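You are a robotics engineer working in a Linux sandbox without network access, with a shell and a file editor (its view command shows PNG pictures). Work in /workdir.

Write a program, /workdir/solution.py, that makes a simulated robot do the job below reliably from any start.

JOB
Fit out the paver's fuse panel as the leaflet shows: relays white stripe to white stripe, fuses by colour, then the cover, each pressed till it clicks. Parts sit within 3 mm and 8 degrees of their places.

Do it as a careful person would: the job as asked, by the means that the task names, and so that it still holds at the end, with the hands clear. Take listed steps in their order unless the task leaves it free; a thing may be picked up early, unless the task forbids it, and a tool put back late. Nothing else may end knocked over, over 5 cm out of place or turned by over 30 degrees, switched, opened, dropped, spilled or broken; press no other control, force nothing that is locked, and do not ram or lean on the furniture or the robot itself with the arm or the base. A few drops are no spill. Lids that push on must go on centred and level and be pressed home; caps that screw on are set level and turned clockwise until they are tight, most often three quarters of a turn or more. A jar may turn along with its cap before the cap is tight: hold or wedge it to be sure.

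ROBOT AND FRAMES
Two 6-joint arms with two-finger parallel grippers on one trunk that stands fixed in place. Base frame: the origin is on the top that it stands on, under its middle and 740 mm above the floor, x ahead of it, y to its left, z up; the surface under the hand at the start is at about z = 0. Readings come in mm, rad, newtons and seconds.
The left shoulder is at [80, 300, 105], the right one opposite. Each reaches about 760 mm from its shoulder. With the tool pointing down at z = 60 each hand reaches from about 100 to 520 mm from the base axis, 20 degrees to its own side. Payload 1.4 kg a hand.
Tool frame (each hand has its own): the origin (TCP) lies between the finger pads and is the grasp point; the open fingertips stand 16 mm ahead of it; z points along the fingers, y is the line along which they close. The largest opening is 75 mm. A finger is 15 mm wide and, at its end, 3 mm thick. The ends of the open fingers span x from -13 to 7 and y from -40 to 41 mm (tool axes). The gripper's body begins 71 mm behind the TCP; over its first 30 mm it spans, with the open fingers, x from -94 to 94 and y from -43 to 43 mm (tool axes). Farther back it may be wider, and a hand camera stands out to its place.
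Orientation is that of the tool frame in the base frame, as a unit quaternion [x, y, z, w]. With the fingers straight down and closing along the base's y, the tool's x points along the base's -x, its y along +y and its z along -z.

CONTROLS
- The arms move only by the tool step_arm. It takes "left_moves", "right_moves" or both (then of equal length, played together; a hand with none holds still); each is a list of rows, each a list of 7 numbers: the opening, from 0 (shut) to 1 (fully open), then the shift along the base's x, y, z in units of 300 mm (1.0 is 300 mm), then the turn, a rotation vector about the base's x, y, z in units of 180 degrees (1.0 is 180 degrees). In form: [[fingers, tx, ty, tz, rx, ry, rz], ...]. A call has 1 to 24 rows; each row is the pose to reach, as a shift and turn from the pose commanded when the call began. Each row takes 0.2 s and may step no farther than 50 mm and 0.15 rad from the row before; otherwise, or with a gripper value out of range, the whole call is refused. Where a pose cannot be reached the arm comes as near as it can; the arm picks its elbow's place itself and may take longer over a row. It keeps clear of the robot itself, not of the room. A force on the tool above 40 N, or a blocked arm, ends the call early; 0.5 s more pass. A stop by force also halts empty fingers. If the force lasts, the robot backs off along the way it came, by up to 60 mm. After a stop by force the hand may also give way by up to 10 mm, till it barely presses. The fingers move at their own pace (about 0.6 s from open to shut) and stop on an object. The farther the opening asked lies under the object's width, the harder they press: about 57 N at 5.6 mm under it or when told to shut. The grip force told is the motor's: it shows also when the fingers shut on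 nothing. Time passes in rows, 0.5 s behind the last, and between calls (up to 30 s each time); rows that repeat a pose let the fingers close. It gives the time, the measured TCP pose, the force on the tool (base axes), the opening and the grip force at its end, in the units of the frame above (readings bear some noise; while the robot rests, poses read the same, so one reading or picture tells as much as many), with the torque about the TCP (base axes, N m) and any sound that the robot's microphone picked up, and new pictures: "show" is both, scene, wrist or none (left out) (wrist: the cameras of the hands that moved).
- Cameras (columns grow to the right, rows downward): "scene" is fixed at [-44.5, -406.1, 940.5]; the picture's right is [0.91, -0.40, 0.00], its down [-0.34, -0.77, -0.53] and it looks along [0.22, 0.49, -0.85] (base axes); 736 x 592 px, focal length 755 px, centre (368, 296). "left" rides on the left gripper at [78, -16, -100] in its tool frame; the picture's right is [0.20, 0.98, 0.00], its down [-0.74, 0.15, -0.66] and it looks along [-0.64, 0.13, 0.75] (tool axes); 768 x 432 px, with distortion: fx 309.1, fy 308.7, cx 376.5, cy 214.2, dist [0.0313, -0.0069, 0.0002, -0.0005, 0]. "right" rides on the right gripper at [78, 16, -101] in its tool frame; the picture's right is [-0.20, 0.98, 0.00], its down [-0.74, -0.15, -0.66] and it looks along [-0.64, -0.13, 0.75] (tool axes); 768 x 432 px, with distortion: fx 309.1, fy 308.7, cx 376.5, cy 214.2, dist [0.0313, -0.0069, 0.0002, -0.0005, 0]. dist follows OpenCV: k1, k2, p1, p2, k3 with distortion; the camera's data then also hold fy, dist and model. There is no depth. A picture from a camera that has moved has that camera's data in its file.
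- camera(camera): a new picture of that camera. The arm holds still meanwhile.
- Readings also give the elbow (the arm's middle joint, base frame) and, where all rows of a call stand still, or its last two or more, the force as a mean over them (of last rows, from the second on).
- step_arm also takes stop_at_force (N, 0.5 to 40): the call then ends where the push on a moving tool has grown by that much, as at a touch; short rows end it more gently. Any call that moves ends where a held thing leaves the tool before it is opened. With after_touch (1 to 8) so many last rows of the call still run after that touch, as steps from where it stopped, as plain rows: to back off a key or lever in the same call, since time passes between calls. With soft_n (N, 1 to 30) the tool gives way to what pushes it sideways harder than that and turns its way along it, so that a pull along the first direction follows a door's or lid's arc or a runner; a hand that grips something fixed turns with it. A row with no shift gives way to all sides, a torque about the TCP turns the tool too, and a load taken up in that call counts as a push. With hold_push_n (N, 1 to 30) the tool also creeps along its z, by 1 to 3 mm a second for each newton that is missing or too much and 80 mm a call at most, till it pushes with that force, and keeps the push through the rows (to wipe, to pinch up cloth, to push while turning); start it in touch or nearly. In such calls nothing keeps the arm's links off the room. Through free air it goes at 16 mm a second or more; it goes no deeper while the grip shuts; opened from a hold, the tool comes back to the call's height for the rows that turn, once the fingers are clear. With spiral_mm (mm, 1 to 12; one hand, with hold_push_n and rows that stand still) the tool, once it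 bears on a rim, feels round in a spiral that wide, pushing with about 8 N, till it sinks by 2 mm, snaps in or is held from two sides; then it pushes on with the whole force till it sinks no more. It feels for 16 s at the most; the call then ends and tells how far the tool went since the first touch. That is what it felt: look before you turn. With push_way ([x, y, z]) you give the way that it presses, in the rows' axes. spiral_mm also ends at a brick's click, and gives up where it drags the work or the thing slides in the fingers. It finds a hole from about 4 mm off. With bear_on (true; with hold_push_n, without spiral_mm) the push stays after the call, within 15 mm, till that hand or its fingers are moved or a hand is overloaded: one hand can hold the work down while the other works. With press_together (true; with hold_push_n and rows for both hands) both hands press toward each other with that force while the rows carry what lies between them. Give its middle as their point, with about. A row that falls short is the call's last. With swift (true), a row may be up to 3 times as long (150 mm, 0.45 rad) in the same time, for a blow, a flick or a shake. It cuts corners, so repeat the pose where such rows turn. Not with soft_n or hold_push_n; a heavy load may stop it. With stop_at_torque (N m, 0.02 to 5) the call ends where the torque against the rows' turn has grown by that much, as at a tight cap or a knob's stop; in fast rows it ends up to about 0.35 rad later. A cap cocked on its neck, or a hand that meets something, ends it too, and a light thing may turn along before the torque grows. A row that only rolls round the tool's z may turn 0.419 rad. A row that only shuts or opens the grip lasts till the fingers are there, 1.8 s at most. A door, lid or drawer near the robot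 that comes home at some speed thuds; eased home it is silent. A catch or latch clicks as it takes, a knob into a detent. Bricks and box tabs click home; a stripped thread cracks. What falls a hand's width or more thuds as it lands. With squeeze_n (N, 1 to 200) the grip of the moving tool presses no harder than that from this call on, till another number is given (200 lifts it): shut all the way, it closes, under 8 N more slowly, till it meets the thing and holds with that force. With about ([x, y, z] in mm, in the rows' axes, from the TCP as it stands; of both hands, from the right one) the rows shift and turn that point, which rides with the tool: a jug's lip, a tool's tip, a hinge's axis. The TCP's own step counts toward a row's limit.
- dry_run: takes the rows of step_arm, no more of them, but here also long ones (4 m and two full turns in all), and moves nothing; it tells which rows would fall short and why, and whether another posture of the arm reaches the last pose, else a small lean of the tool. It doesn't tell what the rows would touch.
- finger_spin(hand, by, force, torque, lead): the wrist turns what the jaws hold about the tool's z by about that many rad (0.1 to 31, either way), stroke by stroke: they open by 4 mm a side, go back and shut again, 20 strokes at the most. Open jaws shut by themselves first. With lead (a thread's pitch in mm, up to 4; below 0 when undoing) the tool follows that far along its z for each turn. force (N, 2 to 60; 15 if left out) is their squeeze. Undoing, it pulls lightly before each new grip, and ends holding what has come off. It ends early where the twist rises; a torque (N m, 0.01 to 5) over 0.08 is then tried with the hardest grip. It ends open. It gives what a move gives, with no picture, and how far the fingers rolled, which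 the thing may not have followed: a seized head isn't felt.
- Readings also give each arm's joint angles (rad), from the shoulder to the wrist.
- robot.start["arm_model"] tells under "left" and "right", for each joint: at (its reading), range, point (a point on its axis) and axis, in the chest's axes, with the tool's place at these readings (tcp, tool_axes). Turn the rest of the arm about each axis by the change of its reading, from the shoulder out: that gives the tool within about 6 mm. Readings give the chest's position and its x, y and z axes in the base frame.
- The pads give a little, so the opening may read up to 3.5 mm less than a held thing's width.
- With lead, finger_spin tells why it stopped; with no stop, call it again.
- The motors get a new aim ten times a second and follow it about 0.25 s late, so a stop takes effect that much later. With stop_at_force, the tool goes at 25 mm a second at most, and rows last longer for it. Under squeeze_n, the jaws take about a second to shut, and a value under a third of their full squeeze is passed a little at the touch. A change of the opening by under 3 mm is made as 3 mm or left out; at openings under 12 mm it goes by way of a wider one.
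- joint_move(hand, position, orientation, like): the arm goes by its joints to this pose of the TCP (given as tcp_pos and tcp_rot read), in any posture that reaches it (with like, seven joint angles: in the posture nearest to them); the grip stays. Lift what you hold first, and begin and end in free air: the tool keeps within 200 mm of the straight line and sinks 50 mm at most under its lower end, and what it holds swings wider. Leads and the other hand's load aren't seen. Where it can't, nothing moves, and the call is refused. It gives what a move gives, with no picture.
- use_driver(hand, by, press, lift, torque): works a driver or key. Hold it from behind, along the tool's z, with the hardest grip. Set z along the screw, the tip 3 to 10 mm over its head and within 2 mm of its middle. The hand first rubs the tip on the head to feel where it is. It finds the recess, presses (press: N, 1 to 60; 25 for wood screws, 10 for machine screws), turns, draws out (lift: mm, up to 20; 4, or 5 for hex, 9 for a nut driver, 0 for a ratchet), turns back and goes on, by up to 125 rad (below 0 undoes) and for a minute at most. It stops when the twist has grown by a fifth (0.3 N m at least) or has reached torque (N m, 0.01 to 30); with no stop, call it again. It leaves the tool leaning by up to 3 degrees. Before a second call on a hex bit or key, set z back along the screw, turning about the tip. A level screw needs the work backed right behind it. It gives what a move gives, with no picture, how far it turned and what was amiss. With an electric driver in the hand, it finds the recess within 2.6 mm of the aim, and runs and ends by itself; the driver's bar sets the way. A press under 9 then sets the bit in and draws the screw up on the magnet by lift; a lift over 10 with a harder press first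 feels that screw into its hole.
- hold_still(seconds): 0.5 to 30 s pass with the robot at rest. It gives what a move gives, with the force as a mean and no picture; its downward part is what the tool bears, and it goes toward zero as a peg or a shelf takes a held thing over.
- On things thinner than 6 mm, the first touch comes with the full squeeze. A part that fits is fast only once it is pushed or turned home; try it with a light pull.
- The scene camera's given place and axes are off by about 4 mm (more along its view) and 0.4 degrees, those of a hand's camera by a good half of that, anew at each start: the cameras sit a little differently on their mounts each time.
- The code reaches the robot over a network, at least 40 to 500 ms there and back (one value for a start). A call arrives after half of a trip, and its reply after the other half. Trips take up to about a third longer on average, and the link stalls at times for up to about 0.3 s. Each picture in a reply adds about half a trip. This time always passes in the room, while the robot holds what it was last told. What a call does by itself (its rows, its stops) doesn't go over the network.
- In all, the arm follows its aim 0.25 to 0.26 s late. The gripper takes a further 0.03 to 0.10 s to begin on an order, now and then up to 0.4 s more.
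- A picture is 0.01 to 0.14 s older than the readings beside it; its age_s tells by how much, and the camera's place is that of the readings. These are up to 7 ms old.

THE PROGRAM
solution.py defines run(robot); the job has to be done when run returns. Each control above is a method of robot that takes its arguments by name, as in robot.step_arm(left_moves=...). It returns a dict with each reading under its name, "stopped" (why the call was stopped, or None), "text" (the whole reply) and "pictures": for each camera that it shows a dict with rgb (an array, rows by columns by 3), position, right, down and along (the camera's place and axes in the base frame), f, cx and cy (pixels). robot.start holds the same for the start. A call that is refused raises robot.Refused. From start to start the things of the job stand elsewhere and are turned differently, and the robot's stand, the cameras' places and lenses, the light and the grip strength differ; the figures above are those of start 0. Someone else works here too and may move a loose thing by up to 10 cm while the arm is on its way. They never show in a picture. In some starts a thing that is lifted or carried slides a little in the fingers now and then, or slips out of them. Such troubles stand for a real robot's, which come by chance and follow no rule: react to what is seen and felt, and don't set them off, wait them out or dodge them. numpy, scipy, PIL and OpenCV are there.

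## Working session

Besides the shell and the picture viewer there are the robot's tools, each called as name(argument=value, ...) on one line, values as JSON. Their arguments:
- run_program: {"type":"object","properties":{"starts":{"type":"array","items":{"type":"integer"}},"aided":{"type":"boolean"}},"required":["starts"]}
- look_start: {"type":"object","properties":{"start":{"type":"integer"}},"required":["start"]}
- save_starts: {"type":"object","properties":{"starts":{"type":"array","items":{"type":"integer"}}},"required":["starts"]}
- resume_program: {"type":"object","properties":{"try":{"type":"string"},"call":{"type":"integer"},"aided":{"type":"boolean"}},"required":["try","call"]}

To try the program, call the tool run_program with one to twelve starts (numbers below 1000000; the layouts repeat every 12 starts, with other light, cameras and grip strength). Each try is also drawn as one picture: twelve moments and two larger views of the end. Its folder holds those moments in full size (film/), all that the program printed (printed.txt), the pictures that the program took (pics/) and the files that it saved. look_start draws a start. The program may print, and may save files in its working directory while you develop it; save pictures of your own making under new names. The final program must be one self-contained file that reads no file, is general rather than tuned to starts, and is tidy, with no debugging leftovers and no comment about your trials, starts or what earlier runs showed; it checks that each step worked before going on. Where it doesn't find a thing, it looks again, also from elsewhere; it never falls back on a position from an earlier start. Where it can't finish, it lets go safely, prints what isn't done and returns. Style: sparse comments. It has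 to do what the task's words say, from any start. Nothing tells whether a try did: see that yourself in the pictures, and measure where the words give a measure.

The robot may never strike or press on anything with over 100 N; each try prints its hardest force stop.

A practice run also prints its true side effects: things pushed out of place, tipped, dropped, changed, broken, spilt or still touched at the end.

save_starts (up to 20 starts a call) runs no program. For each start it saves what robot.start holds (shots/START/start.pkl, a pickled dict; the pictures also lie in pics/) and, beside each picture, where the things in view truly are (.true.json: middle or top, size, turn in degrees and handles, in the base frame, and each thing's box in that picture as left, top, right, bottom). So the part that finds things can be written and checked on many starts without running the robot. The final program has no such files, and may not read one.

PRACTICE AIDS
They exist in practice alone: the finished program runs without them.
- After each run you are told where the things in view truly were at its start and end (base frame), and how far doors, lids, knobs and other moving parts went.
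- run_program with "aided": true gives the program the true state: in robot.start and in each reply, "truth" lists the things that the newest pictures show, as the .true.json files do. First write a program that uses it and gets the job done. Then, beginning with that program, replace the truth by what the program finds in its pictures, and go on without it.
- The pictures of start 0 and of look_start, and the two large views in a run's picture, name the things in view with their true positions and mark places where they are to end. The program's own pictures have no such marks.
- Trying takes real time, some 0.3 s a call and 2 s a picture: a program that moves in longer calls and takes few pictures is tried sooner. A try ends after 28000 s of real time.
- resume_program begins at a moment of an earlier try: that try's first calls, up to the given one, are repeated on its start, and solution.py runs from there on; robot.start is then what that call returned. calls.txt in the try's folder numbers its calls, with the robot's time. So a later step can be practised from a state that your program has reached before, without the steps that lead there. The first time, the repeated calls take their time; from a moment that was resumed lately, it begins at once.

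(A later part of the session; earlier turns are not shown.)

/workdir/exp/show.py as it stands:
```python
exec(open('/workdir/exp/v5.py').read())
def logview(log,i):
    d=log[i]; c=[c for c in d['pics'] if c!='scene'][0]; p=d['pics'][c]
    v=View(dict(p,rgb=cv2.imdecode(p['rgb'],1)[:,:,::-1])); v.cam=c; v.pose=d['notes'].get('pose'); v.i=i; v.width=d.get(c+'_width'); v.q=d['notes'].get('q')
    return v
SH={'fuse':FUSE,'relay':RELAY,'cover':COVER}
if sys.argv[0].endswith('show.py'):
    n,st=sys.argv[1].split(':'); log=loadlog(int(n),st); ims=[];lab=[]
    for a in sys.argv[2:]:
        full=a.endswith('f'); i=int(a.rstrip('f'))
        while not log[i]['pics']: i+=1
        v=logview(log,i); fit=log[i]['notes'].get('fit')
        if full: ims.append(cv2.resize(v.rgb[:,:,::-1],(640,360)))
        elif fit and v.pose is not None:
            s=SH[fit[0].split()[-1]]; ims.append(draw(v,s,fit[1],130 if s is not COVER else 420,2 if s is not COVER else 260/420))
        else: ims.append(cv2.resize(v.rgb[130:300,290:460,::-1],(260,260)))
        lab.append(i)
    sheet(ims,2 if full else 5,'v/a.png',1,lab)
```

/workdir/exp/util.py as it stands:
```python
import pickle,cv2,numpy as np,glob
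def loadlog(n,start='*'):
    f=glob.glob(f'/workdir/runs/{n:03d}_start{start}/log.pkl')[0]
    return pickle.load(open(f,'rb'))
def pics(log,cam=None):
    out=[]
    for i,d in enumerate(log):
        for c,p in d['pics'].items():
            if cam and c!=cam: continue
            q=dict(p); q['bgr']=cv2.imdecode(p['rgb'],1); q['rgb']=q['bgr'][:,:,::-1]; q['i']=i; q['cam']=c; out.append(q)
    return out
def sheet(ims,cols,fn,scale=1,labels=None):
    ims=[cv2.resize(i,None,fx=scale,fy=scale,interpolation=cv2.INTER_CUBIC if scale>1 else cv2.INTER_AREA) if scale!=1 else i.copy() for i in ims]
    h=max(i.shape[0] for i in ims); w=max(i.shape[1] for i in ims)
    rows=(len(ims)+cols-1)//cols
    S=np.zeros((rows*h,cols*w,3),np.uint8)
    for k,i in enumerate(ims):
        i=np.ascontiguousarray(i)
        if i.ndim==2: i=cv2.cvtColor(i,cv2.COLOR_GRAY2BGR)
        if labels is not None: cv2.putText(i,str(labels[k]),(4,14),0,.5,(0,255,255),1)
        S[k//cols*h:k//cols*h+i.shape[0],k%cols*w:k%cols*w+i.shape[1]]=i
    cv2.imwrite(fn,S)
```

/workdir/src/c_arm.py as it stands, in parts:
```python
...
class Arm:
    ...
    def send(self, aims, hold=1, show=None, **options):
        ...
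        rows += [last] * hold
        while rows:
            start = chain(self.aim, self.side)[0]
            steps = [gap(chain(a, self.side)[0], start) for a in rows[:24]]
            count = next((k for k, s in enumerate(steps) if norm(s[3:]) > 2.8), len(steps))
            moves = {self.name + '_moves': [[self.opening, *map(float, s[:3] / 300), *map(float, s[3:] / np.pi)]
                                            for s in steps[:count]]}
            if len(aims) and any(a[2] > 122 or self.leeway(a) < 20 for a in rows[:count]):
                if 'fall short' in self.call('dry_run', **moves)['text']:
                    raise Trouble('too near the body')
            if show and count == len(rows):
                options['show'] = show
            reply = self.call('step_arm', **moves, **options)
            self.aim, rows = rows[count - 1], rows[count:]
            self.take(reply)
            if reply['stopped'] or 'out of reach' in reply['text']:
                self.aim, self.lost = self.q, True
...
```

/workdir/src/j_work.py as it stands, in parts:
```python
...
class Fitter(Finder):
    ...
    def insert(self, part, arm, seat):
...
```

```bash
cd /workdir && grep  "==\|measure\|inspect\|inserted\|^[a-z]\|recheck\|snap\|STOP\|gripped" runs/018_start0/say.txt | awk -F'[][]' '$2+0>=910 || /^[a-z]/' | cut -c1-150 | grep -v "inserted False" | awk '/measure/{n++; if(n>3) next} !/measure/{n=0} {print}' | sed -n '10,120p'
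```

```text
[910] == green fuse take left 4.71 [-160.57  -66.72   17.48] 7.95
[912] recheck green fuse 0.38 [0.96 1.   1.  ] err [-0.3 -0.1  0.1] tilt 90/89
[919] gripped 32.90 34.40
[921] measure green fuse 9.43 lean 163.77 [ 1.95 15.33 21.62] [0.27 0.9  1.  ] err [-1.2 -4.9 -4.3] tilt 89/87
[921] measure green fuse 29.81 lean -112.62 [-3.78 15.32 32.98] [0.4  0.99 1.  ] err [ -8.3  -7.2 -14.6] tilt 90/87
[921] == green fuse set_down left 2.37 [-267.09  -11.28   37.6 ] 24.98
[925] measure green fuse 3.64 lean -119.34 [-3.79 11.86 32.72] [0.82 1.   1.  ] err [ -1.1   0.6 -17.6] tilt 89/87
[934] == green fuse take left 0.48 [-263.9   -25.93   16.8 ] 0.00
[936] recheck green fuse 17.22 [1.03 1.   1.  ] err [0.4 0.3 0.1] tilt 90/89
[936] == green fuse take left 1.22 [-249.47  -30.82   16.8 ] 0.00
[938] recheck green fuse 0.44 [0.99 1.   1.  ] err [0.2 0.2 0.1] tilt 90/89
[951] gripped 28.10 28.60
[953] measure green fuse 2.75 lean 86.34 [-4.18  0.1  13.72] [0.95 1.   1.  ] err [ 0.1  0.3 -2.2] tilt 85/88
[953] == green fuse pivot left 0.47 [ 44.07 -50.05  60.57] 40.00
[955] measure green fuse 0.41 lean 87.02 [-4.38 -0.06 13.95] [0.79 1.   1.  ] err [ 0.9  0.6 -0.5] tilt 47/49
[961] measure green fuse 13.51 lean 51.94 [-1.86  0.07  7.29] [0.74 1.   1.  ] err [ 1.3  0.2 -4.2] tilt 52/86
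[961] == green fuse pivot left 0.47 [ 32.2  -50.02  67.04] 40.00
[962] measure green fuse 7.07 lean 53.60 [-6.03  0.3  12.92] [0.71 1.   1.  ] err [ 8.9  1.4 -3.5] tilt 13/46
[962] == green fuse pivot left 0.47 [ 26.36 -50.25  68.46] 40.00
[963] measure green fuse 0.20 lean 53.59 [-5.95  0.3  12.8 ] [0.7 1.  1. ] err [ 9.4  0.4 -3.5] tilt 13/46
[970] measure green fuse 9.38 lean 53.20 [-6.27  0.21 13.13] [0.76 1.   1.  ] err [ 4.9  0.2 -9.4] tilt 53/86
[970] == green fuse pivot left 0.47 [ 25.81 -50.15  68.52] 40.00
[971] measure green fuse 0.88 lean 53.61 [-5.84  0.25 12.64] [0.69 1.   1.  ] err [ 9.   0.9 -3.8] tilt 13/46
[978] measure green fuse 9.58 lean 53.12 [-6.05  0.18 12.79] [0.79 1.   1.  ] err [ 5.2  0.3 -9.5] tilt 53/86
[978] == green fuse pivot left 0.47 [ 26.16 -50.12  68.41] 40.00
[979] measure green fuse 0.72 lean 53.62 [-5.72  0.2  12.46] [0.7 1.  1. ] err [ 8.7  0.5 -2.8] tilt 13/46
[988] measure green fuse 9.30 lean 53.19 [-6.12  0.16 12.84] [0.74 1.   1.  ] err [ 5.5  0.3 -9.5] tilt 53/86
[988] == green fuse pivot left 0.47 [ 26.11 -50.1   68.39] 40.00
[989] measure green fuse 0.70 lean 53.61 [-5.78  0.21 12.5 ] [0.7 1.  1. ] err [ 8.8  0.7 -3.6] tilt 13/47
[998] measure green fuse 9.68 lean 53.37 [-5.96  0.22 12.49] [0.72 1.   1.  ] err [ 5.2  0.5 -8.5] tilt 53/86
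[998] == green fuse pivot left 0.47 [ 26.57 -50.14  68.2 ] 40.00
[999] measure green fuse 0.44 lean 53.63 [-5.73  0.18 12.42] [0.69 1.   1.  ] err [ 8.6  1.1 -3.3] tilt 13/46
[1006] measure green fuse 8.75 lean 52.89 [-6.54  0.3  13.17] [0.71 1.   1.  ] err [ 6.3  0.  -9. ] tilt 52/86
[1006] == green fuse pivot left 0.47 [ 25.4  -50.19  68.42] 40.00
[1007] measure green fuse 0.66 lean 53.60 [-6.24  0.28 13.16] [0.69 1.   1.  ] err [ 9.5  1.4 -3.5] tilt 13/47
[1016] measure green fuse 10.12 lean 53.23 [-6.1   0.2  12.82] [0.75 1.   1.  ] err [ 5.9  0.  -8.3] tilt 53/86
[1016] == green fuse pivot left 0.47 [ 26.16 -50.14  68.39] 40.00
[1017] measure green fuse 0.71 lean 53.63 [-5.73  0.16 12.44] [0.71 1.   1.  ] err [ 9.   0.8 -3.5] tilt 13/47
[1026] measure green fuse 9.43 lean 53.26 [-6.1   0.26 12.69] [0.71 1.   1.  ] err [ 5.6  0.5 -9. ] tilt 53/86
[1026] == green fuse pivot left 0.47 [ 26.27 -50.16  68.28] 40.00
[1027] measure green fuse 2.88 lean 53.76 [-4.4  -0.26 10.75] [0.72 1.   1.  ] err [ 7.   1.1 -2.8] tilt 14/47
[1034] measure green fuse 13.72 lean 51.73 [-1.75  0.04  7.06] [0.75 1.   1.  ] err [ 1.9  0.5 -3.7] tilt 51/86
[1034] == green fuse pivot left 0.47 [ 32.32 -50.    66.97] 40.00
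[1035] measure green fuse 0.64 lean 53.49 [-1.79  0.24  7.22] [0.71 1.   1.  ] err [ 2.2  1.  -1.9] tilt 14/47
[1041] measure green fuse 10.03 lean 51.69 [-1.39  0.19  6.5 ] [0.73 1.   1.  ] err [ 0.6 -0.2 -3.3] tilt 51/86
[1041] == green fuse pivot left 0.47 [ 32.93 -50.11  66.77] 40.00
[1042] measure green fuse 0.79 lean 52.78 [-1.79  0.25  7.13] [0.67 1.   1.  ] err [ 2.5  1.6 -1.9] tilt 13/47
[1048] measure green fuse 9.70 lean 51.82 [-1.56  0.07  6.8 ] [0.75 1.   1.  ] err [ 1.5  0.4 -3.1] tilt 51/86
[1048] == green fuse pivot left 0.47 [ 32.68 -50.02  66.88] 40.00
[1049] measure green fuse 0.32 lean 52.60 [-1.71  0.19  6.99] [0.68 1.   1.  ] err [ 3.1  1.2 -1.8] tilt 13/47
[1055] measure green fuse 9.79 lean 51.88 [-1.44  0.15  6.6 ] [0.74 1.   1.  ] err [ 0.8 -0.1 -3. ] tilt 51/87
[1055] == green fuse pivot left 0.47 [ 32.93 -50.08  66.79] 40.00
[1056] measure green fuse 0.51 lean 52.58 [-1.7   0.21  7.01] [0.67 1.   1.  ] err [ 2.4  1.5 -1.6] tilt 12/47
[1064] measure green fuse 9.40 lean 51.73 [-1.62  0.2   6.84] [0.72 1.   1.  ] err [ 1.5 -0.1 -3.5] tilt 51/87
[1064] == green fuse pivot left 0.47 [ 32.55 -50.13  66.88] 40.00
[1065] measure green fuse 0.26 lean 52.80 [-1.71  0.23  7.04] [0.69 1.   1.  ] err [ 2.6  0.9 -1.7] tilt 13/47
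[1071] measure green fuse 9.91 lean 52.04 [-1.42  0.13  6.56] [0.74 1.   1.  ] err [ 0.6  0.  -3.1] tilt 51/87
[1071] == green fuse pivot left 0.47 [ 33.07 -50.07  66.75] 40.00
[1072] measure green fuse 0.52 lean 52.72 [-1.7   0.17  6.95] [0.69 1.   1.  ] err [ 2.6  1.3 -1.6] tilt 13/47
[1079] measure green fuse 9.72 lean 52.15 [-1.5  0.1  6.7] [0.74 1.   1.  ] err [ 1.1 -0.2 -3.3] tilt 51/87
[1079] == green fuse pivot left 0.47 [ 32.99 -50.06  66.8 ] 40.00
[1080] measure green fuse 0.44 lean 52.80 [-1.72  0.22  7.03] [0.69 1.   1.  ] err [ 2.7  1.3 -1.7] tilt 12/47
[1086] measure green fuse 10.11 lean 52.54 [-1.41  0.13  6.54] [0.76 1.   1.  ] err [ 1.3  0.7 -3.3] tilt 52/87
[1086] == green fuse pivot left 0.47 [ 33.39 -50.08  66.68] 40.00
[1087] measure green fuse 0.41 lean 52.58 [-1.57  0.28  6.85] [0.65 1.   1.  ] err [ 2.4  1.1 -1.7] tilt 12/48
[1095] measure green fuse 10.12 lean 53.26 [-6.04  0.08 11.94] [0.7 1.  1. ] err [ 5.6  0.2 -9.2] tilt 53/88
[1095] == green fuse pivot left 0.47 [ 26.8  -50.02  67.75] 40.00
[1096] measure green fuse 1.61 lean 53.72 [-4.87 -0.11 11.33] [0.68 1.   1.  ] err [ 7.4  0.9 -3.3] tilt 13/49
[1103] measure green fuse 12.94 lean 52.39 [-2.86  0.02  8.43] [0.72 1.   1.  ] err [ 2.3  0.3 -6.1] tilt 52/88
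[1103] == green fuse pivot left 0.47 [ 30.97 -49.99  67.22] 40.00
[1104] measure green fuse 0.29 lean 52.83 [-2.99  0.16  8.61] [0.71 1.   1.  ] err [ 4.5  1.2 -2.8] tilt 13/49
[1113] measure green fuse 12.00 lean 52.54 [-1.46  0.09  6.59] [0.71 1.   1.  ] err [ 1.3  0.7 -3. ] tilt 52/88
blue fuse: there is no way to bring it to its place
blue fuse: there is no way to bring it to its place
blue fuse: there is no way to bring it to its place
blue fuse: there is no way to bring it to its place
[1113] == green fuse take left 3.59 [-250.93 -139.02   19.16] 30.00
[1115] recheck green fuse 0.70 [0.99 1.   1.  ] err [0.6 0.7 0.1] tilt 90/89
[1122] gripped 27.40 28.60
[1124] measure green fuse 1.46 lean -118.88 [ 7.04 -0.28 21.96] [0.88 0.8  1.  ] err [ 0.7  1.1 -1.2] tilt 89/89
[1124] == green fuse set_down left 2.24 [-164.63   42.62   21.93] 28.89
[1126] measure green fuse 1.63 lean -120.10 [ 6.01 -0.24 23.18] [0.89 0.85 1.  ] err [ 0.3  0.5 -1.5] tilt 92/90
[1135] == green fuse take left 0.48 [-175.78   37.16   16.8 ] 0.00
[1139] recheck green fuse 0.80 [1.01 1.   1.  ] err [ 0.6 -0.2  0.1] tilt 90/89
green fuse: too near the body
[1146] == green fuse take left 0.91 [-173.1    38.37   17.81] 15.00
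[1148] recheck green fuse 1.66 [0.94 1.   1.  ] err [-0.1  0.5  0.1] tilt 90/89
[1161] gripped 28.10 28.60
[1163] measure green fuse 1.23 lean 104.14 [-2.3  -0.48 15.39] [0.85 1.   1.  ] err [-0.5  0.7 -0.6] tilt 90/89
[1163] == green fuse pivot left 0.48 [ 50.51 -74.53  54.32] 40.00
[1166] measure green fuse 1.22 lean 103.26 [-2.87 -0.28 16.1 ] [0.72 1.   1.  ] err [ 0.8  0.5 -0.7] tilt 63/64
[1171] measure green fuse 7.65 lean -3.17 [ 0.92 -0.35 11.05] [0.69 1.   1.  ] err [ 14.8   0.4 -17.3] tilt 4/103
[1171] == green fuse insert left 0.45 [  0.32 -92.52  68.98] 3.18
[1172] measure green fuse 1.61 lean -6.24 [ 1.51  0.24 10.03] [0.62 1.   1.  ] err [  1.3 -14.4 -16.8] tilt 3/107
[1177] measure green fuse 0.52 lean -5.74 [1.39 0.26 9.66] [0.63 1.   1.  ] err [  1.3 -12.6 -17.6] tilt 0/110
[1192] measure green fuse 0.52 lean -5.62 [1.53 0.19 9.23] [0.66 1.   1.  ] err [  0.3 -13.9 -17.5] tilt 1/109
[1280] inspect green fuse [ -0.41   0.63 -24.7  179.04   0.06   0.38] [0.2 0.7 1. ] err [  3.5 -15.4  10.5] tilt 180/89
[1280] == green fuse take left 0.35 [ -0. -90.  65.] 0.00
[1281] recheck green fuse 10.92 [0.44 1.   1.  ] err [ 0.1 -6.7 -0. ] tilt 2/89
[1281] == green fuse take left 0.17 [ -4.31 -81.1   64.14] 0.00
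[1282] recheck green fuse 1.75 [0.45 1.   1.  ] err [ 0.5 -6.7 -0.9] tilt 3/89
[1288] gripped 0.00 28.60
green fuse: the fingers missed it
[1290] == green fuse take left 0.40 [ -4.87 -82.46  63.3 ] 0.00
[1291] recheck green fuse 9.33 [0.4  0.96 1.  ] err [  1.5 -14.5  -0.5] tilt 3/89
[1291] == green fuse take left 0.41 [ -3.72 -90.08  63.68] 0.00
[1292] recheck green fuse 1.44 [0.4  0.98 1.  ] err [  0.9 -13.7  -0.5] tilt 3/89
[1296] gripped 0.00 7.40
green fuse: the fingers missed it
[1298] == green fuse take right 0.44 [ -3.2  -92.87  63.06] 15.00
[1302] recheck green fuse 2.13 [0.31 0.99 1.  ] err [  0.5 -14.5   0.2] tilt 3/89
```

```bash
cd /workdir && cat > exp/calls.py <<'EOF'
import sys; sys.path.insert(0,'/workdir/exp')
from util import *
np.set_printoptions(precision=1,suppress=True,linewidth=170)
n,st=sys.argv[1].split(':'); log=loadlog(int(n),st)
for a in sys.argv[2:]:
    full=a.endswith('t'); a=a.rstrip('t'); lo,hi=(map(int,a.split('-')) if '-' in a else (int(a),int(a)))
    for i in range(lo,hi+1):
        d=log[i]; name,kw=d['call']; h=kw.get('hand') or ('left' if 'left_moves' in kw else 'right')
        if name=='step_arm' or name=='joint_move':
            rows=kw.get(h+'_moves',[[0]])
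            print(i,h[0],name[:4],len(rows),'%.0f'%(rows[-1][0]*75),{k:v for k,v in kw.items() if k in('squeeze_n',)},'t%.1f'%d['time_s'],np.array(d[h+'_tcp_pos']),'q',np.degrees(d[h+'_joint angles'])[[0,1,3,4,5,6]].round(),'F',np.array(d[h+'_force']),'w',d[h+'_width'],d[h+'_finger_force'],d.get('heard') or '',d.get('stopped') or '')
        else: print(i,name)
        if full: print('    ',[l for l in d.get('text','').split('\n') if not l.startswith(('left_','right_','chest','time_s'))])
EOF
python3 exp/calls.py 18:0 238-241 242-243t 244-245 268-276 318-325; python3 exp/calls.py 8:0 30-36
```

```text
238 r step 6 43 {} t487.4 [ 113.2 -109.4   82.1] q [118. -14. 142.  61. 128. -72.] F [-2.  -0.2 -4.2] w 42.9 0.0  
239 dry_run
240 r step 24 43 {} t493.4 [ 251.7 -265.9  128.9] q [ 37. -16. 122.  72. 111. -40.] F [ 0.1  1.1 -4.6] w 42.9 0.1  
241 r step 24 43 {} t498.8 [ 181.4 -447.6  199.3] q [-45. -19. 102.  82.  94.  -8.] F [ 1.7  0.6 -4.4] w 42.9 0.2  
242 r step 6 43 {} t500.6 [ 139.5 -473.7  220.6] q [-65. -19.  98.  84.  90.  -0.] F [ 1.7  0.  -4.5] w 42.9 0.0  
     ["right joints allow a turn about the tool's z of: [1.92, -2.094]"]
243 l step 24 45 {} t506.0 [363.4 266.6 185.6] q [ 12.   7.  82.  81.  91. -38.] F [-8.2  2.3 -4.8] w 45.1 0.1  
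     ["left joints allow a turn about the tool's z of: [1.396, -2.967]"]
244 l step 24 45 {} t511.2 [ 130.4 -112.2   99.4] q [ 87.  33.  67.  77.  91. -76.] F [-0.3 10.9 -4. ] w 45.1 0.0  
245 l step 6 45 {} t511.9 [ 130.1 -112.5   99.6] q [ 87.  33.  67.  77.  91. -77.] F [-0.5 10.2 -3.9] w 45.1 0.0  
268 l step 2 0 {} t549.2 [333.  168.6  67. ] q [ 19.   4. 113.  63.  92. 112.] F [0.7 0.8 2.9] w 27.0 57.4  
269 l step 2 0 {} t550.5 [333.2 169.9  67.2] q [ 18.   4. 113.  63.  91. 111.] F [ 4.7 -2.4  2. ] w 27.0 57.6  
270 l step 2 0 {} t551.5 [332.5 171.6  65.9] q [ 18.   4. 114.  62.  91. 111.] F [ 5.9 -4.5  1.5] w 27.0 56.0  
271 l step 2 0 {} t552.4 [333.  171.9  66.1] q [ 18.   4. 114.  62.  91. 111.] F [ 5.8 -3.4  1.5] w 27.0 56.8  
272 l step 2 0 {} t553.4 [331.3 170.2  66.5] q [ 18.   4. 114.  62.  91. 111.] F [ 0.8  1.8 -4.5] w 27.0 56.8  
273 l step 2 0 {} t554.4 [332.9 169.6  69.1] q [ 18.   4. 113.  63.  91. 111.] F [-0.5  0.9 -4.5] w 27.0 56.3  
274 l step 2 0 {} t555.4 [333.4 169.4  68.9] q [ 18.   4. 113.  62.  91. 111.] F [ 6.  -1.1  0.5] w 27.0 57.0  
275 l step 2 0 {} t556.4 [329.6 170.8  67.1] q [ 18.   4. 114.  63.  91. 111.] F [ 7.1 -2.3 -0.3] w 27.0 57.4  
276 l step 5 0 {} t558.0 [331.6 171.3  65.3] q [ 18.   4. 114.  62.  91. 111.] F [ 2.4 -0.1  8.7] w 27.0 56.6  
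318 l step 5 0 {} t622.5 [381.7 122.6 101. ] q [ 36.  -1. 117.  29. 114.  32.] F [ 4.1 -4.9  2.6] w 28.1 57.3  
319 dry_run
320 l step 7 0 {} t624.7 [378.6 120.3  60.3] q [ 37.   1. 125.  19. 114.  32.] F [0.5 0.6 4. ] w 28.1 57.0  
321 l step 4 0 {'squeeze_n': 2} t626.1 [378.2 120.5  58.6] q [ 37.   1. 125.  19. 114.  32.] F [0.5 0.2 4.8] w 28.9 5.9  
322 dry_run
323 l step 22 0 {} t631.1 [358.2 122.4  74.6] q [28. 24. 86. 69. 92. 30.] F [-9.   3.9 -3.5] w 28.9 5.7  
324 l step 4 0 {'squeeze_n': 200} t632.5 [357.6 122.1  75.4] q [28. 25. 85. 69. 91. 30.] F [-9.6  3.6 -3.3] w 28.1 52.2  
325 l step 8 0 {} t634.7 [361.2 120.9 123.3] q [28. 25. 74. 79. 91. 30.] F [-9.2  3.6 -4.6] w 28.1 52.7  
30 l step 5 0 {} t80.9 [377.5  87.1  63. ] q [ 41.   6. 119.  23. 116.  37.] F [0.6 1.5 3.2] w 28.5 11.0  
31 l step 4 0 {'squeeze_n': 2} t82.3 [377.9  86.1  62.4] q [ 41.   6. 119.  23. 117.  37.] F [0.1 0.5 4.1] w 28.9 5.4  
32 l step 12 0 {} t85.8 [353.4  85.   78. ] q [ 45.   0. 121.  26. 119.  41.] F [ 7.1 -5.7  1.5] w 28.9 4.9  
33 l step 11 0 {} t88.6 [365.8  85.8  76.4] q [32. 28. 80. 69. 92. 35.] F [-7.6  5.2 -3.4] w 28.9 5.5  
34 l step 4 0 {'squeeze_n': 200} t90.0 [364.4  86.1  76.9] q [32. 28. 80. 69. 92. 35.] F [-6.7  4.  -3.2] w 28.1 51.7  
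35 l step 4 0 {} t91.5 [360.3  88.2 116.8] q [32. 29. 69. 81. 92. 35.] F [-10.3   5.   -5.4] w 28.1 51.3  
36 l step 15 0 {} t95.1 [329.  126.3 120.7] q [ 29.   4. 101.  63.  70. -56.] F [ 6.  -4.4  3.2] w 28.1 51.3  
```

```bash
cd /workdir && grep -v "^ *\[.*sight" runs/008_start0/printed.txt | sed -n '1,60p' | cut -c1-170 | grep -n "fuse" | head -20; sed -n '/^\[955\]/,/^\[961\]/p' runs/018_start0/say.txt | cut -c1-150; python3 exp/calls.py 18:0 955-961; python3 exp/show.py 8:0 31f 32f 33f 34f; cp v/a.png v/b.png; python3 exp/show.py 18:0 955f 961f 962f 963f
```

```text
6:[27] shut yellow fuse [-242.  -52.    4.] yaw 103.00 tilt 89 in tool [15.09 -0.37 14.26] w 28.50 f 11.20 [-1.6 -0.8  0. ]
7:[28] up yellow fuse [-243.  -52.   71.] yaw 95.00 tilt 88 in tool [14.67 -0.91 13.77] w 28.50 f 11.40 [-1.6 -0.6 -4.6]
8:[31] ready yellow fuse [ 46. -59.  37.] yaw -180.00 tilt 49 in tool [14.76  0.45 14.83] w 28.90 f 5.40 [0.1 0.5 4.1]
9:[32] (90, 40) yellow fuse [ 31. -61.  47.] yaw -180.00 tilt 14 in tool [10.46 -0.44 23.92] w 28.90 f 4.90 [ 7.1 -5.7  1.5]
11:[33] (90, 0) yellow fuse [ 33. -63.  47.] yaw -180.00 tilt 24 in tool [ 3.43 -0.32 27.76] w 28.90 f 5.50 [-7.6  5.2 -3.4]
13:[34] tight yellow fuse [ 33. -63.  47.] yaw -180.00 tilt 22 in tool [ 1.86 -0.44 28.47] w 28.10 f 51.70 [-6.7  4.  -3.2]
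14:[35] up yellow fuse [ 27. -61.  87.] yaw -180.00 tilt 24 in tool [ 2.41  0.25 28.75] w 28.10 f 51.30 [-10.3   5.   -5.4]
17:[44] hover yellow fuse [ -2. -32.  55.] yaw 90.00 tilt 0 in tool [ 3.76 -0.56 28.44] w 28.10 f 51.60 [-2.7  1.3  0.9]
18:[45] 34.00 yellow fuse [  0. -34.  51.] yaw 90.00 tilt 2 in tool [ 3.33  0.2  28.26] w 28.10 f 51.30 [1.2 1.2 4.7]
20:[46] 30.50 yellow fuse [  0. -33.  50.] yaw 90.00 tilt 2 in tool [ 3.85 -0.22 28.17] w 28.10 f 50.90 [ 0.5 -1.4  4. ]
22:[47] 27.00 yellow fuse [  0. -33.  49.] yaw 90.00 tilt 2 in tool [ 4.13 -0.32 27.81] w 28.10 f 51.10 [0.2 0.5 6.3]
24:[48] 4 yellow fuse [  0. -33.  48.] yaw 90.00 tilt 2 in tool [ 2.63 -0.28 28.1 ] w 28.10 f 51.80 [-0.3 -0.9  6. ]
26:[49] 8 yellow fuse [  0. -34.  46.] yaw 90.00 tilt 2 in tool [ 1.13  0.38 27.89] w 28.10 f 51.50 [ 0.3 -0.7  9.7]
28:[50] 12 yellow fuse [ -1. -34.  41.] yaw 90.00 tilt 2 in tool [ 0.97  0.58 27.81] w 28.10 f 51.30 [ 0.7 -1.3 11.4]
31:[51] 16 yellow fuse [ -1. -34.  41.] yaw 90.00 tilt 2 in tool [ 0.1   2.72 25.57] w 28.10 f 51.30 [ 3.6 -1.7 19.3]
33:[52] 20 yellow fuse [ -1. -34.  41.] yaw 90.00 tilt 2 in tool [-2.23  2.73 24.55] w 28.10 f 51.10 [ 2.5 -1.  24.5]
35:[53] 24 yellow fuse [ -1. -34.  41.] yaw 90.00 tilt 2 in tool [-3.47  3.04 22.55] w 28.10 f 51.30 [ 4.  -2.7 29.3]
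37:[54] 28 yellow fuse [ -1. -34.  41.] yaw 90.00 tilt 2 in tool [-3.29  3.66 22.04] w 28.10 f 51.50 [ 4.2 -2.4 33.6]
39:[55] 32 yellow fuse [ -1. -34.  41.] yaw 90.00 tilt 1 in tool [-3.17  4.52 21.2 ] w 28.10 f 51.30 [ 4.1 -1.1 37. ]
41:[58] left yellow fuse [ -1. -34.  41.] yaw 90.00 tilt 0 in tool [22.68 -1.79 73.84] w 38.10 f 0.10 [-0.6 -1.8 -4.3]
[955]   way round 317.93 [318. 318. 257.]
[955] measure green fuse 0.41 lean 87.02 [-4.38 -0.06 13.95] [0.79 1.   1.  ] err [ 0.9  0.6 -0.5] tilt 47/49
[956]   down 0 [ 0.56 -0.47  1.44 -0.   -0.15  0.09]
[961] sight left reach 0.60 [ 0.53 -0.19  0.37 -0.11 -0.1  -0.07]
955 l step 23 0 {} t1407.0 [375.4  99.3 108.9] q [ 40.   1. 113.  33. 116.  36.] F [-5.4  5.2 -2.5] w 28.1 56.9  
956 l step 7 0 {} t1409.4 [375.7  94.4  66.5] q [ 41.   4. 120.  23. 116.  36.] F [0.5 0.  4.3] w 28.1 56.8  
957 l step 4 0 {'squeeze_n': 2} t1410.8 [375.4  93.4  65.2] q [ 41.   4. 120.  22. 116.  36.] F [0.  0.2 3.9] w 28.9 6.3  
958 dry_run
959 l step 22 0 {} t1415.8 [358.5  99.   73.9] q [31. 28. 82. 70. 92. 34.] F [-8.7  5.1 -3.3] w 28.9 5.5  
960 l step 4 0 {'squeeze_n': 200} t1417.2 [358.2  97.9  75.7] q [31. 28. 81. 71. 91. 33.] F [-9.7  4.7 -2.3] w 28.1 52.4  
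961 l step 8 0 {} t1419.3 [361.9  97.8 122.1] q [31. 28. 70. 81. 91. 33.] F [-10.7   4.3  -4.9] w 28.1 52.7  
```

View /workdir/v/b.png

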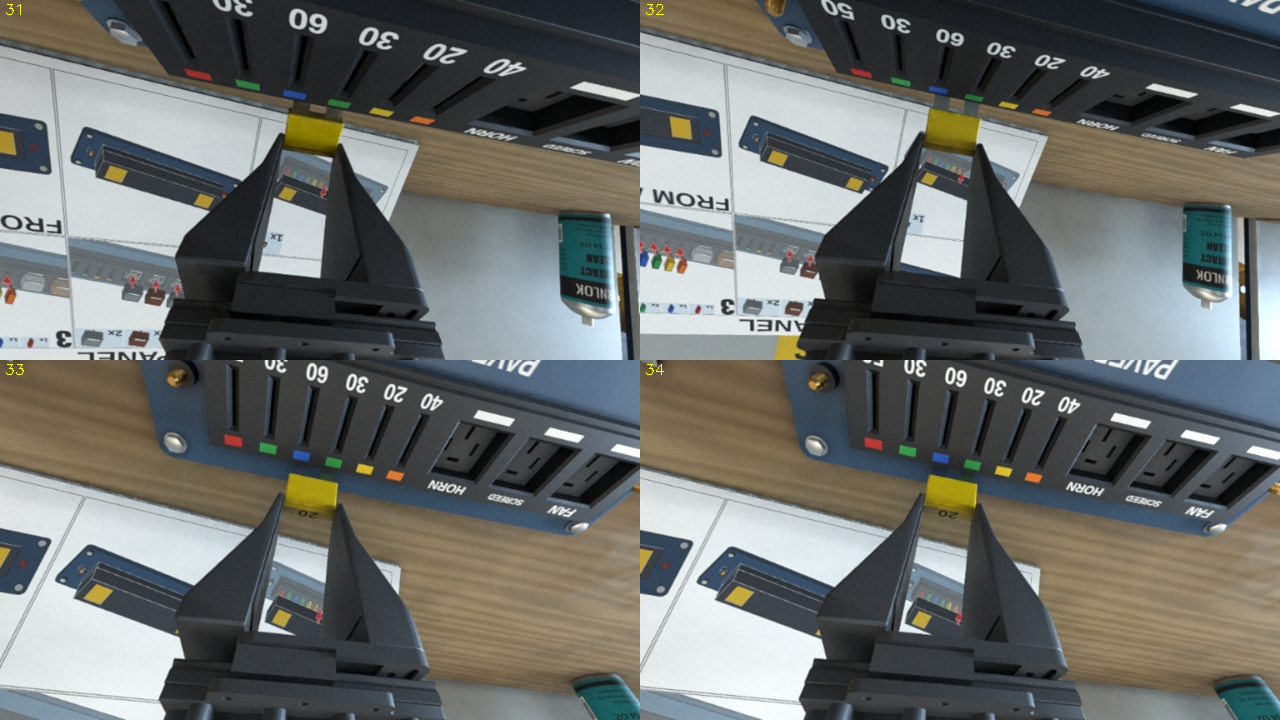

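```bash
cd /workdir && grep  "==\|^[a-z]\|STOP\|gripped\|inserted True" runs/018_start0/say.txt | awk -F'[][]' '$2+0>=1300 || /^[a-z]/' | cut -c1-110 | tail -50 | awk 'NR%2==0' | tail -22; sed -n '/== cover take/,$p' runs/018_start0/say.txt | grep -v "way round" | cut -c1-150 | tail -32; python3 exp/show.py 18:0 912 921 925 953 955 961 962 1124 1126 1163
```

```text
[1321] == green fuse set_down left 2.21 [-110.22  110.67   19.3 ] 16.72
[1355] gripped 28.10 28.60
[1365] == green fuse pivot left 0.49 [ 26.99 -75.09  69.46] 40.00
[1372] == green fuse pivot left 0.49 [ 30.41 -74.91  69.01] 40.00
[1384] == green fuse insert left 0.34 [  0.06 -82.09  66.76] 26.32
[1419] == green fuse take left 3.03 [ -8.84 -84.55  53.58] 0.00
green fuse: the fingers missed it
red fuse: too near the body
red fuse: too near the body
red fuse: too near the body
red fuse: too near the body
[1491] gripped 58.50 58.60
[1541] == cover take left 0.01 [-0.  1. 60.] 0.00
[1549] == cover insert left 0.01 [-0.03  1.36 60.77] 0.31
[1581] gripped 58.50 58.60
[1606] == cover take left 0.01 [-0.  1. 60.] 0.00
[1616] == cover insert left 0.01 [ 0.03 -0.23 57.57] 0.13
[1644] gripped 58.50 58.60
[1667] == cover take left 0.01 [-0.  1. 60.] 0.00
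[1676] == cover insert left 0.01 [ 0.03  0.87 60.23] 0.52
[1705] gripped 58.50 58.60
[1725] inserted True [ 0.4   1.13 -0.65  0.49 -0.28 -0.03]
[1678]   down 26.00 [-0.16 -0.16 -0.87  0.02  0.19  0.18]
[1679]   down 12.00 [-0.24 -0.67 -1.05 -0.02  0.13  0.09]
[1680] measure cover 0.76 lean 0.01 [-1.33  0.11 -3.73] [1.06 0.65 0.64] err [-0.2  1.4 -0.5] tilt 0/0
[1687]   down 11.50 [ 0.68 -0.2   0.68 -0.05 -0.05 -0.03]
[1689]   push 4 [0.04 0.78 3.89 0.2  0.04 0.13] None
[1690]   push 9 [-0.73  0.65  1.33 -0.11  0.52  0.06] None
[1691]   push 13 [-0.84  0.63  0.41 -0.2   0.51  0.04] None
[1692]   push 17 [-0.88  0.68  0.1  -0.22  0.56  0.14] None
[1693]   push 21 [-2.99  1.51 -1.76  0.    0.93  0.05] None
[1694]   push 25 [-3.25  1.59 -4.07  0.26  1.23  0.08] None
[1695]   push 29 [-3.69  1.57 -5.04  0.3   1.38  0.08] None
[1697] measure cover 2.11 lean -0.24 [-0.83  0.3  -5.1 ] [1.   0.68 0.64] err [0.1 1.6 0. ] tilt 0/1
[1697] inserted False [ 0.11  1.68  3.02 -0.37 -0.06 -0.2 ]
[1699] inspect cover [-1.12  0.4   0.75 -1.2  -0.84  0.04] [0.99 0.7  0.64] err [-0.9  0.  -2.2] tilt 1/1
[1699] == cover take left 0.01 [-0.  1. 60.] 0.00
[1700] recheck cover 4.53 [0.98 0.77 0.64] err [-0.8 -0.8 -3.3] tilt 2/1
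[1702]   down 26 [-0.18  0.5  -0.77  0.08 -0.07 -0.01]
[1703]   down 13 [ 0.09  0.44  0.65  0.02 -0.07 -0.02]
[1704]   down 0 [-0.05  0.18  0.41  0.07  0.07 -0.  ]
[1705] gripped 58.50 58.60
[1706] measure cover 3.54 lean 0.21 [ 0.43  0.06 -5.93] [1.06 0.67 0.64] err [ 0.1  1.9 -0.7] tilt 2/2
[1706] == cover insert left 0.01 [-0.01 -0.45 58.07] 0.53
[1707] measure cover 0.60 lean 0.31 [ 0.01  0.03 -5.85] [1.05 0.68 0.64] err [-0.7  1.  -0.7] tilt 0/0
[1710]   down 26.00 [-1.89  1.59  0.2   0.09  0.05  0.11]
[1713]   down 12.00 [-1.34  0.74 -1.08  0.05  0.25 -0.05]
[1714] measure cover 1.48 lean 0.05 [ 0.89 -0.14 -6.07] [1.01 0.69 0.64] err [-0.1  1.5 -0.8] tilt 1/0
[1721]   down 11.50 [ 0.32 -0.66 -1.72  0.03 -0.08  0.17]
[1723]   push 4 [-0.17  0.02  1.01  0.27  0.05 -0.2 ] None
[1724]   push 9 [-0.29  0.82 -1.63  0.46 -0.04 -0.09] snap
[1725] inserted True [ 0.4   1.13 -0.65  0.49 -0.28 -0.03]
[1727] inspect cover [-0.34  0.95 -3.   -1.08 -0.29  0.06] [0.99 0.74 0.64] err [-0.2  0.6 -3. ] tilt 1/0
Not fitted: orange fuse, yellow fuse, green fuse, blue fuse, green fuse, red fuse
```

View /workdir/v/a.png

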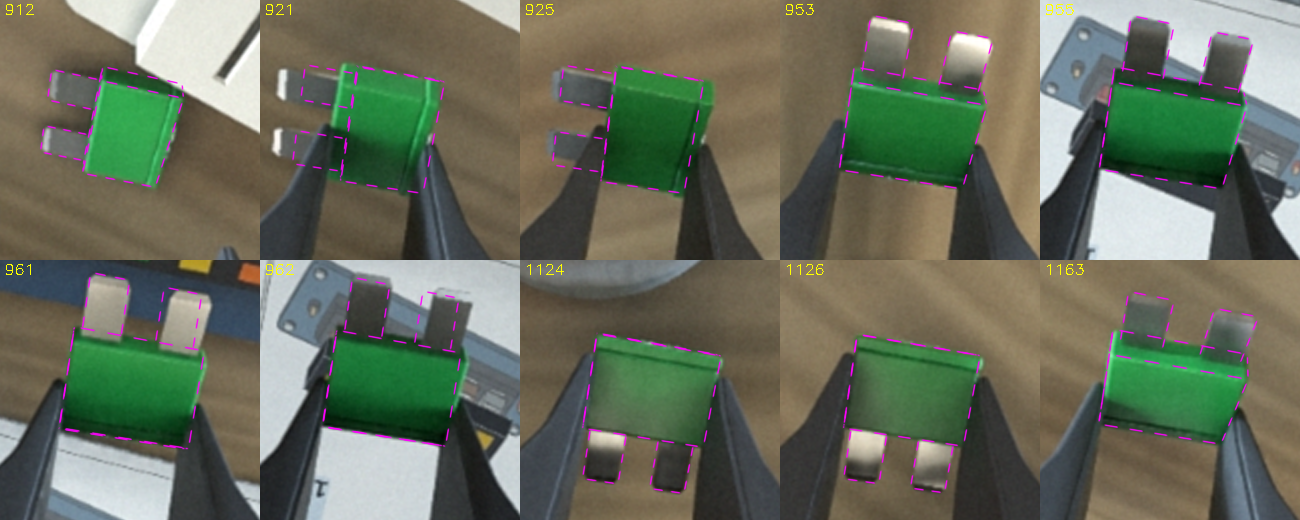

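```bash
cd /workdir && grep -B3 "too near" runs/018_start0/say.txt | cut -c1-130 | grep -v "way round"; python3 - <<'EOF'
import sys; sys.path.insert(0,'/workdir/exp')
from util import *
log=loadlog(18,0)
print(log[245]['text'][-700:])
for i,d in enumerate(log):
    if d['call'][0]=='dry_run' and 'fall short' in d['text']: print(i,list(d['call'][1]),len(list(d['call'][1].values())[0]),d['text'][:330].replace('\n',' | '))
print(sum(d['call'][0]=='dry_run' for d in log))
EOF
```

```text
[1139] recheck green fuse 0.80 [1.01 1.   1.  ] err [ 0.6 -0.2  0.1] tilt 90/89
[1141]   down 26 [-0.46  0.64 -0.21  0.35  0.01  0.38]
[1143]   down 13 [-0.13 -0.13  0.09  0.32 -0.07  0.2 ]
green fuse: too near the body
--
[1437] recheck red fuse 0.85 [1.01 1.   1.  ] err [-0.3  0.1  0.1] tilt 90/89
[1441]   down 26 [-0.41 -0.4  -0.85  0.09 -0.28 -0.27]
red fuse: too near the body
--
[1446] recheck red fuse 0.19 [1.07 0.94 1.  ] err [-0.3  0.2  0.1] tilt 90/89
[1450]   down 26 [ 0.43 -0.25 -1.31 -0.09  0.09  0.18]
[1454]   down 13 [-0.04 -0.23 -1.44 -0.    0.1  -0.05]
red fuse: too near the body
--
[1461] recheck red fuse 0.27 [0.91 0.99 1.  ] err [-0.4  0.2  0.1] tilt 90/89
[1465]   down 26 [ 0.25  0.33 -0.17  0.18 -0.2  -0.03]
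red fuse: too near the body
[1468] == red fuse take right 4.20 [-203.29 -341.91   17.22] 2.77
[1470] recheck red fuse 0.60 [0.82 1.   1.  ] err [-0.1  0.6  0.1] tilt 90/89
red fuse: too near the body
e: 0.0
left_joint angles: [1.511, 0.581, 0.0, 1.176, 1.346, 1.587, -1.337]
left_elbow: [70.1, 134.9, 326.0]
left hand out of reach, approached as far as the arm can: row 1 (row 1: the arm would meet the other arm; short by 7.0 mm and 0.017 rad)
right_tcp_pos: [139.8, -472.6, 222.7]
right_tcp_rot: [0.533, 0.832, -0.084, 0.129]
right_force: [1.2, -0.6, -2.6]
right_moment: [-0.16, 0.03, 0.05]
right_width: 42.9
right_finger_force: 0.0
right_joint angles: [-1.136, -0.337, 0.0, 1.693, 1.477, 1.573, 0.003]
right_elbow: [32.0, -239.2, 354.1]
left joints allow a turn about the tool's z of: [0.698, 0.0]
chest position: [-0.0, -0.0, 105.0]
chest axes: [[1.0, 0.0, 0.0], [0.0, 1.0, 0.0], [0.0, 0.0, 1.0]]
1144 ['left_moves'] 3 left hand would fall short: row 1, 2, 3 (row 1: the arm would meet the robot's body; short by 3.0 mm and 0.0 rad; no clear posture reaches the last pose from here; it does with the tool turned by [0.227, 0.122, 0.0] rad about the base axes)
1442 ['right_moves'] 3 right hand would fall short: row 2, 3 (row 2: the arm would meet the robot's body; short by 9.0 mm and 0.035 rad; no clear posture reaches the last pose from here; it does with the tool turned by [-0.244, 0.07, -0.087] rad about the base axes)
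1457 ['right_moves'] 2 right hand would fall short: row 2 (row 2: the arm would meet the robot's body; short by 3.0 mm and 0.035 rad; no clear posture reaches the last pose from here; it does with the tool turned by [-0.244, 0.052, -0.087] rad about the base axes)
1466 ['right_moves'] 3 right hand would fall short: row 2, 3 (row 2: the arm would meet the robot's body; short by 6.0 mm and 0.0 rad; no clear posture reaches the last pose from here; it does with the tool turned by [-0.244, -0.105, 0.0] rad about the base axes)
1475 ['right_moves'] 2 right hand would fall short: row 1, 2 (row 1: the arm would meet the robot's body; short by 11.0 mm and 0.07 rad; no clear posture reaches the last pose from here)
212
```

```bash
cd /workdir && cat exp/e10run.py; cat exp/w15.py | head -40; ls runs/016_start0 runs/017_start0
```

```text
def run(robot):
    b=Bench(robot); L,R=b.arms
    for a in b.arms: a.reset()
    R.send(R.lead([R.solve(tool((260,-300,200),0,10))])); R.send(R.lead([R.home]))
    q0=joints_for(tool((200,40,120),-70,0),1)
    L.send([joints_for(tool((260,300,180),0,0),1),q0])
    rng=np.random.default_rng(0); out=[]
    start=chain(L.aim,1)[0]
    while len(out)<700:
        a=rng.uniform(-50,60); r=rng.uniform(52,115)
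        p=np.array([r*cos_sin(a)[0],r*cos_sin(a)[1],rng.uniform(0,12)])
        T=tool(p,-85+rng.uniform(-115,115),rng.uniform(-45,45),0)@shift(0,0,-16)
        q=joints_for(T,1)
        if q is None or (q<L.limits[:,0]+2).any() or (q>L.limits[:,1]-2).any(): continue
        op=float(rng.choice([0,.55])); lee=L.leeway(q,op*75)
        if not -14<lee<28: continue
        qs=q0+(q-q0)*(np.linspace(0,1,9)[1:]**.6)[:,None]
        steps=[gap(chain(a,1)[0],start) for a in qs]
        if max(norm(s[3:]) for s in steps)>2.9: continue
        try: r=robot.dry_run(left_moves=[[op,*map(float,s[:3]/300),*map(float,s[3:]/np.pi)] for s in steps])
        except robot.Refused: continue
        out.append((qs,op,r['text']))
    pickle.dump(out,open('dry.pkl','wb'))
    say(out[0][2])
exec(open('/workdir/exp/w7.py').read())
D,b=setup(27); p=b.parts[4]; P=Plan(b,p); L=b.arms[0]
for f in b.fixtures: print(inv(f[0])[:3,3],heading(inv(f[0])[:,0]),f[1])
g=[g for g in plain_grips(FUSE,resting(FUSE,rx(90),0,0)) if abs(lean(g.held)-90)<1][0]
for a in b.arms:
  for y in (-100,0,100):
    for k in (0,11,-1):
        T=pivot_path(g.held,y)[k]; q=a.solve(T,-30)
        if q is not None: gs=P.room.gaps(a,q,29); print(a.name,y,k,q.round(),gs.argmin(),gs.min().round(1),P.strain(a,T,29))
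  print(P.insertion(a,pivoted(g.held)).cost)
print(P.shape is FUSE, P.pivot(L,g.held).cost)
print(Plan(b,b.parts[-1]).next_step(None))
runs/016_start0:
calls.txt
dry.pkl
film
film.png
log.pkl
pics
printed.txt
say.txt
solution.py

runs/017_start0:
calls.txt
dry.pkl
film
film.png
log.pkl
pics
printed.txt
say.txt
solution.py
```

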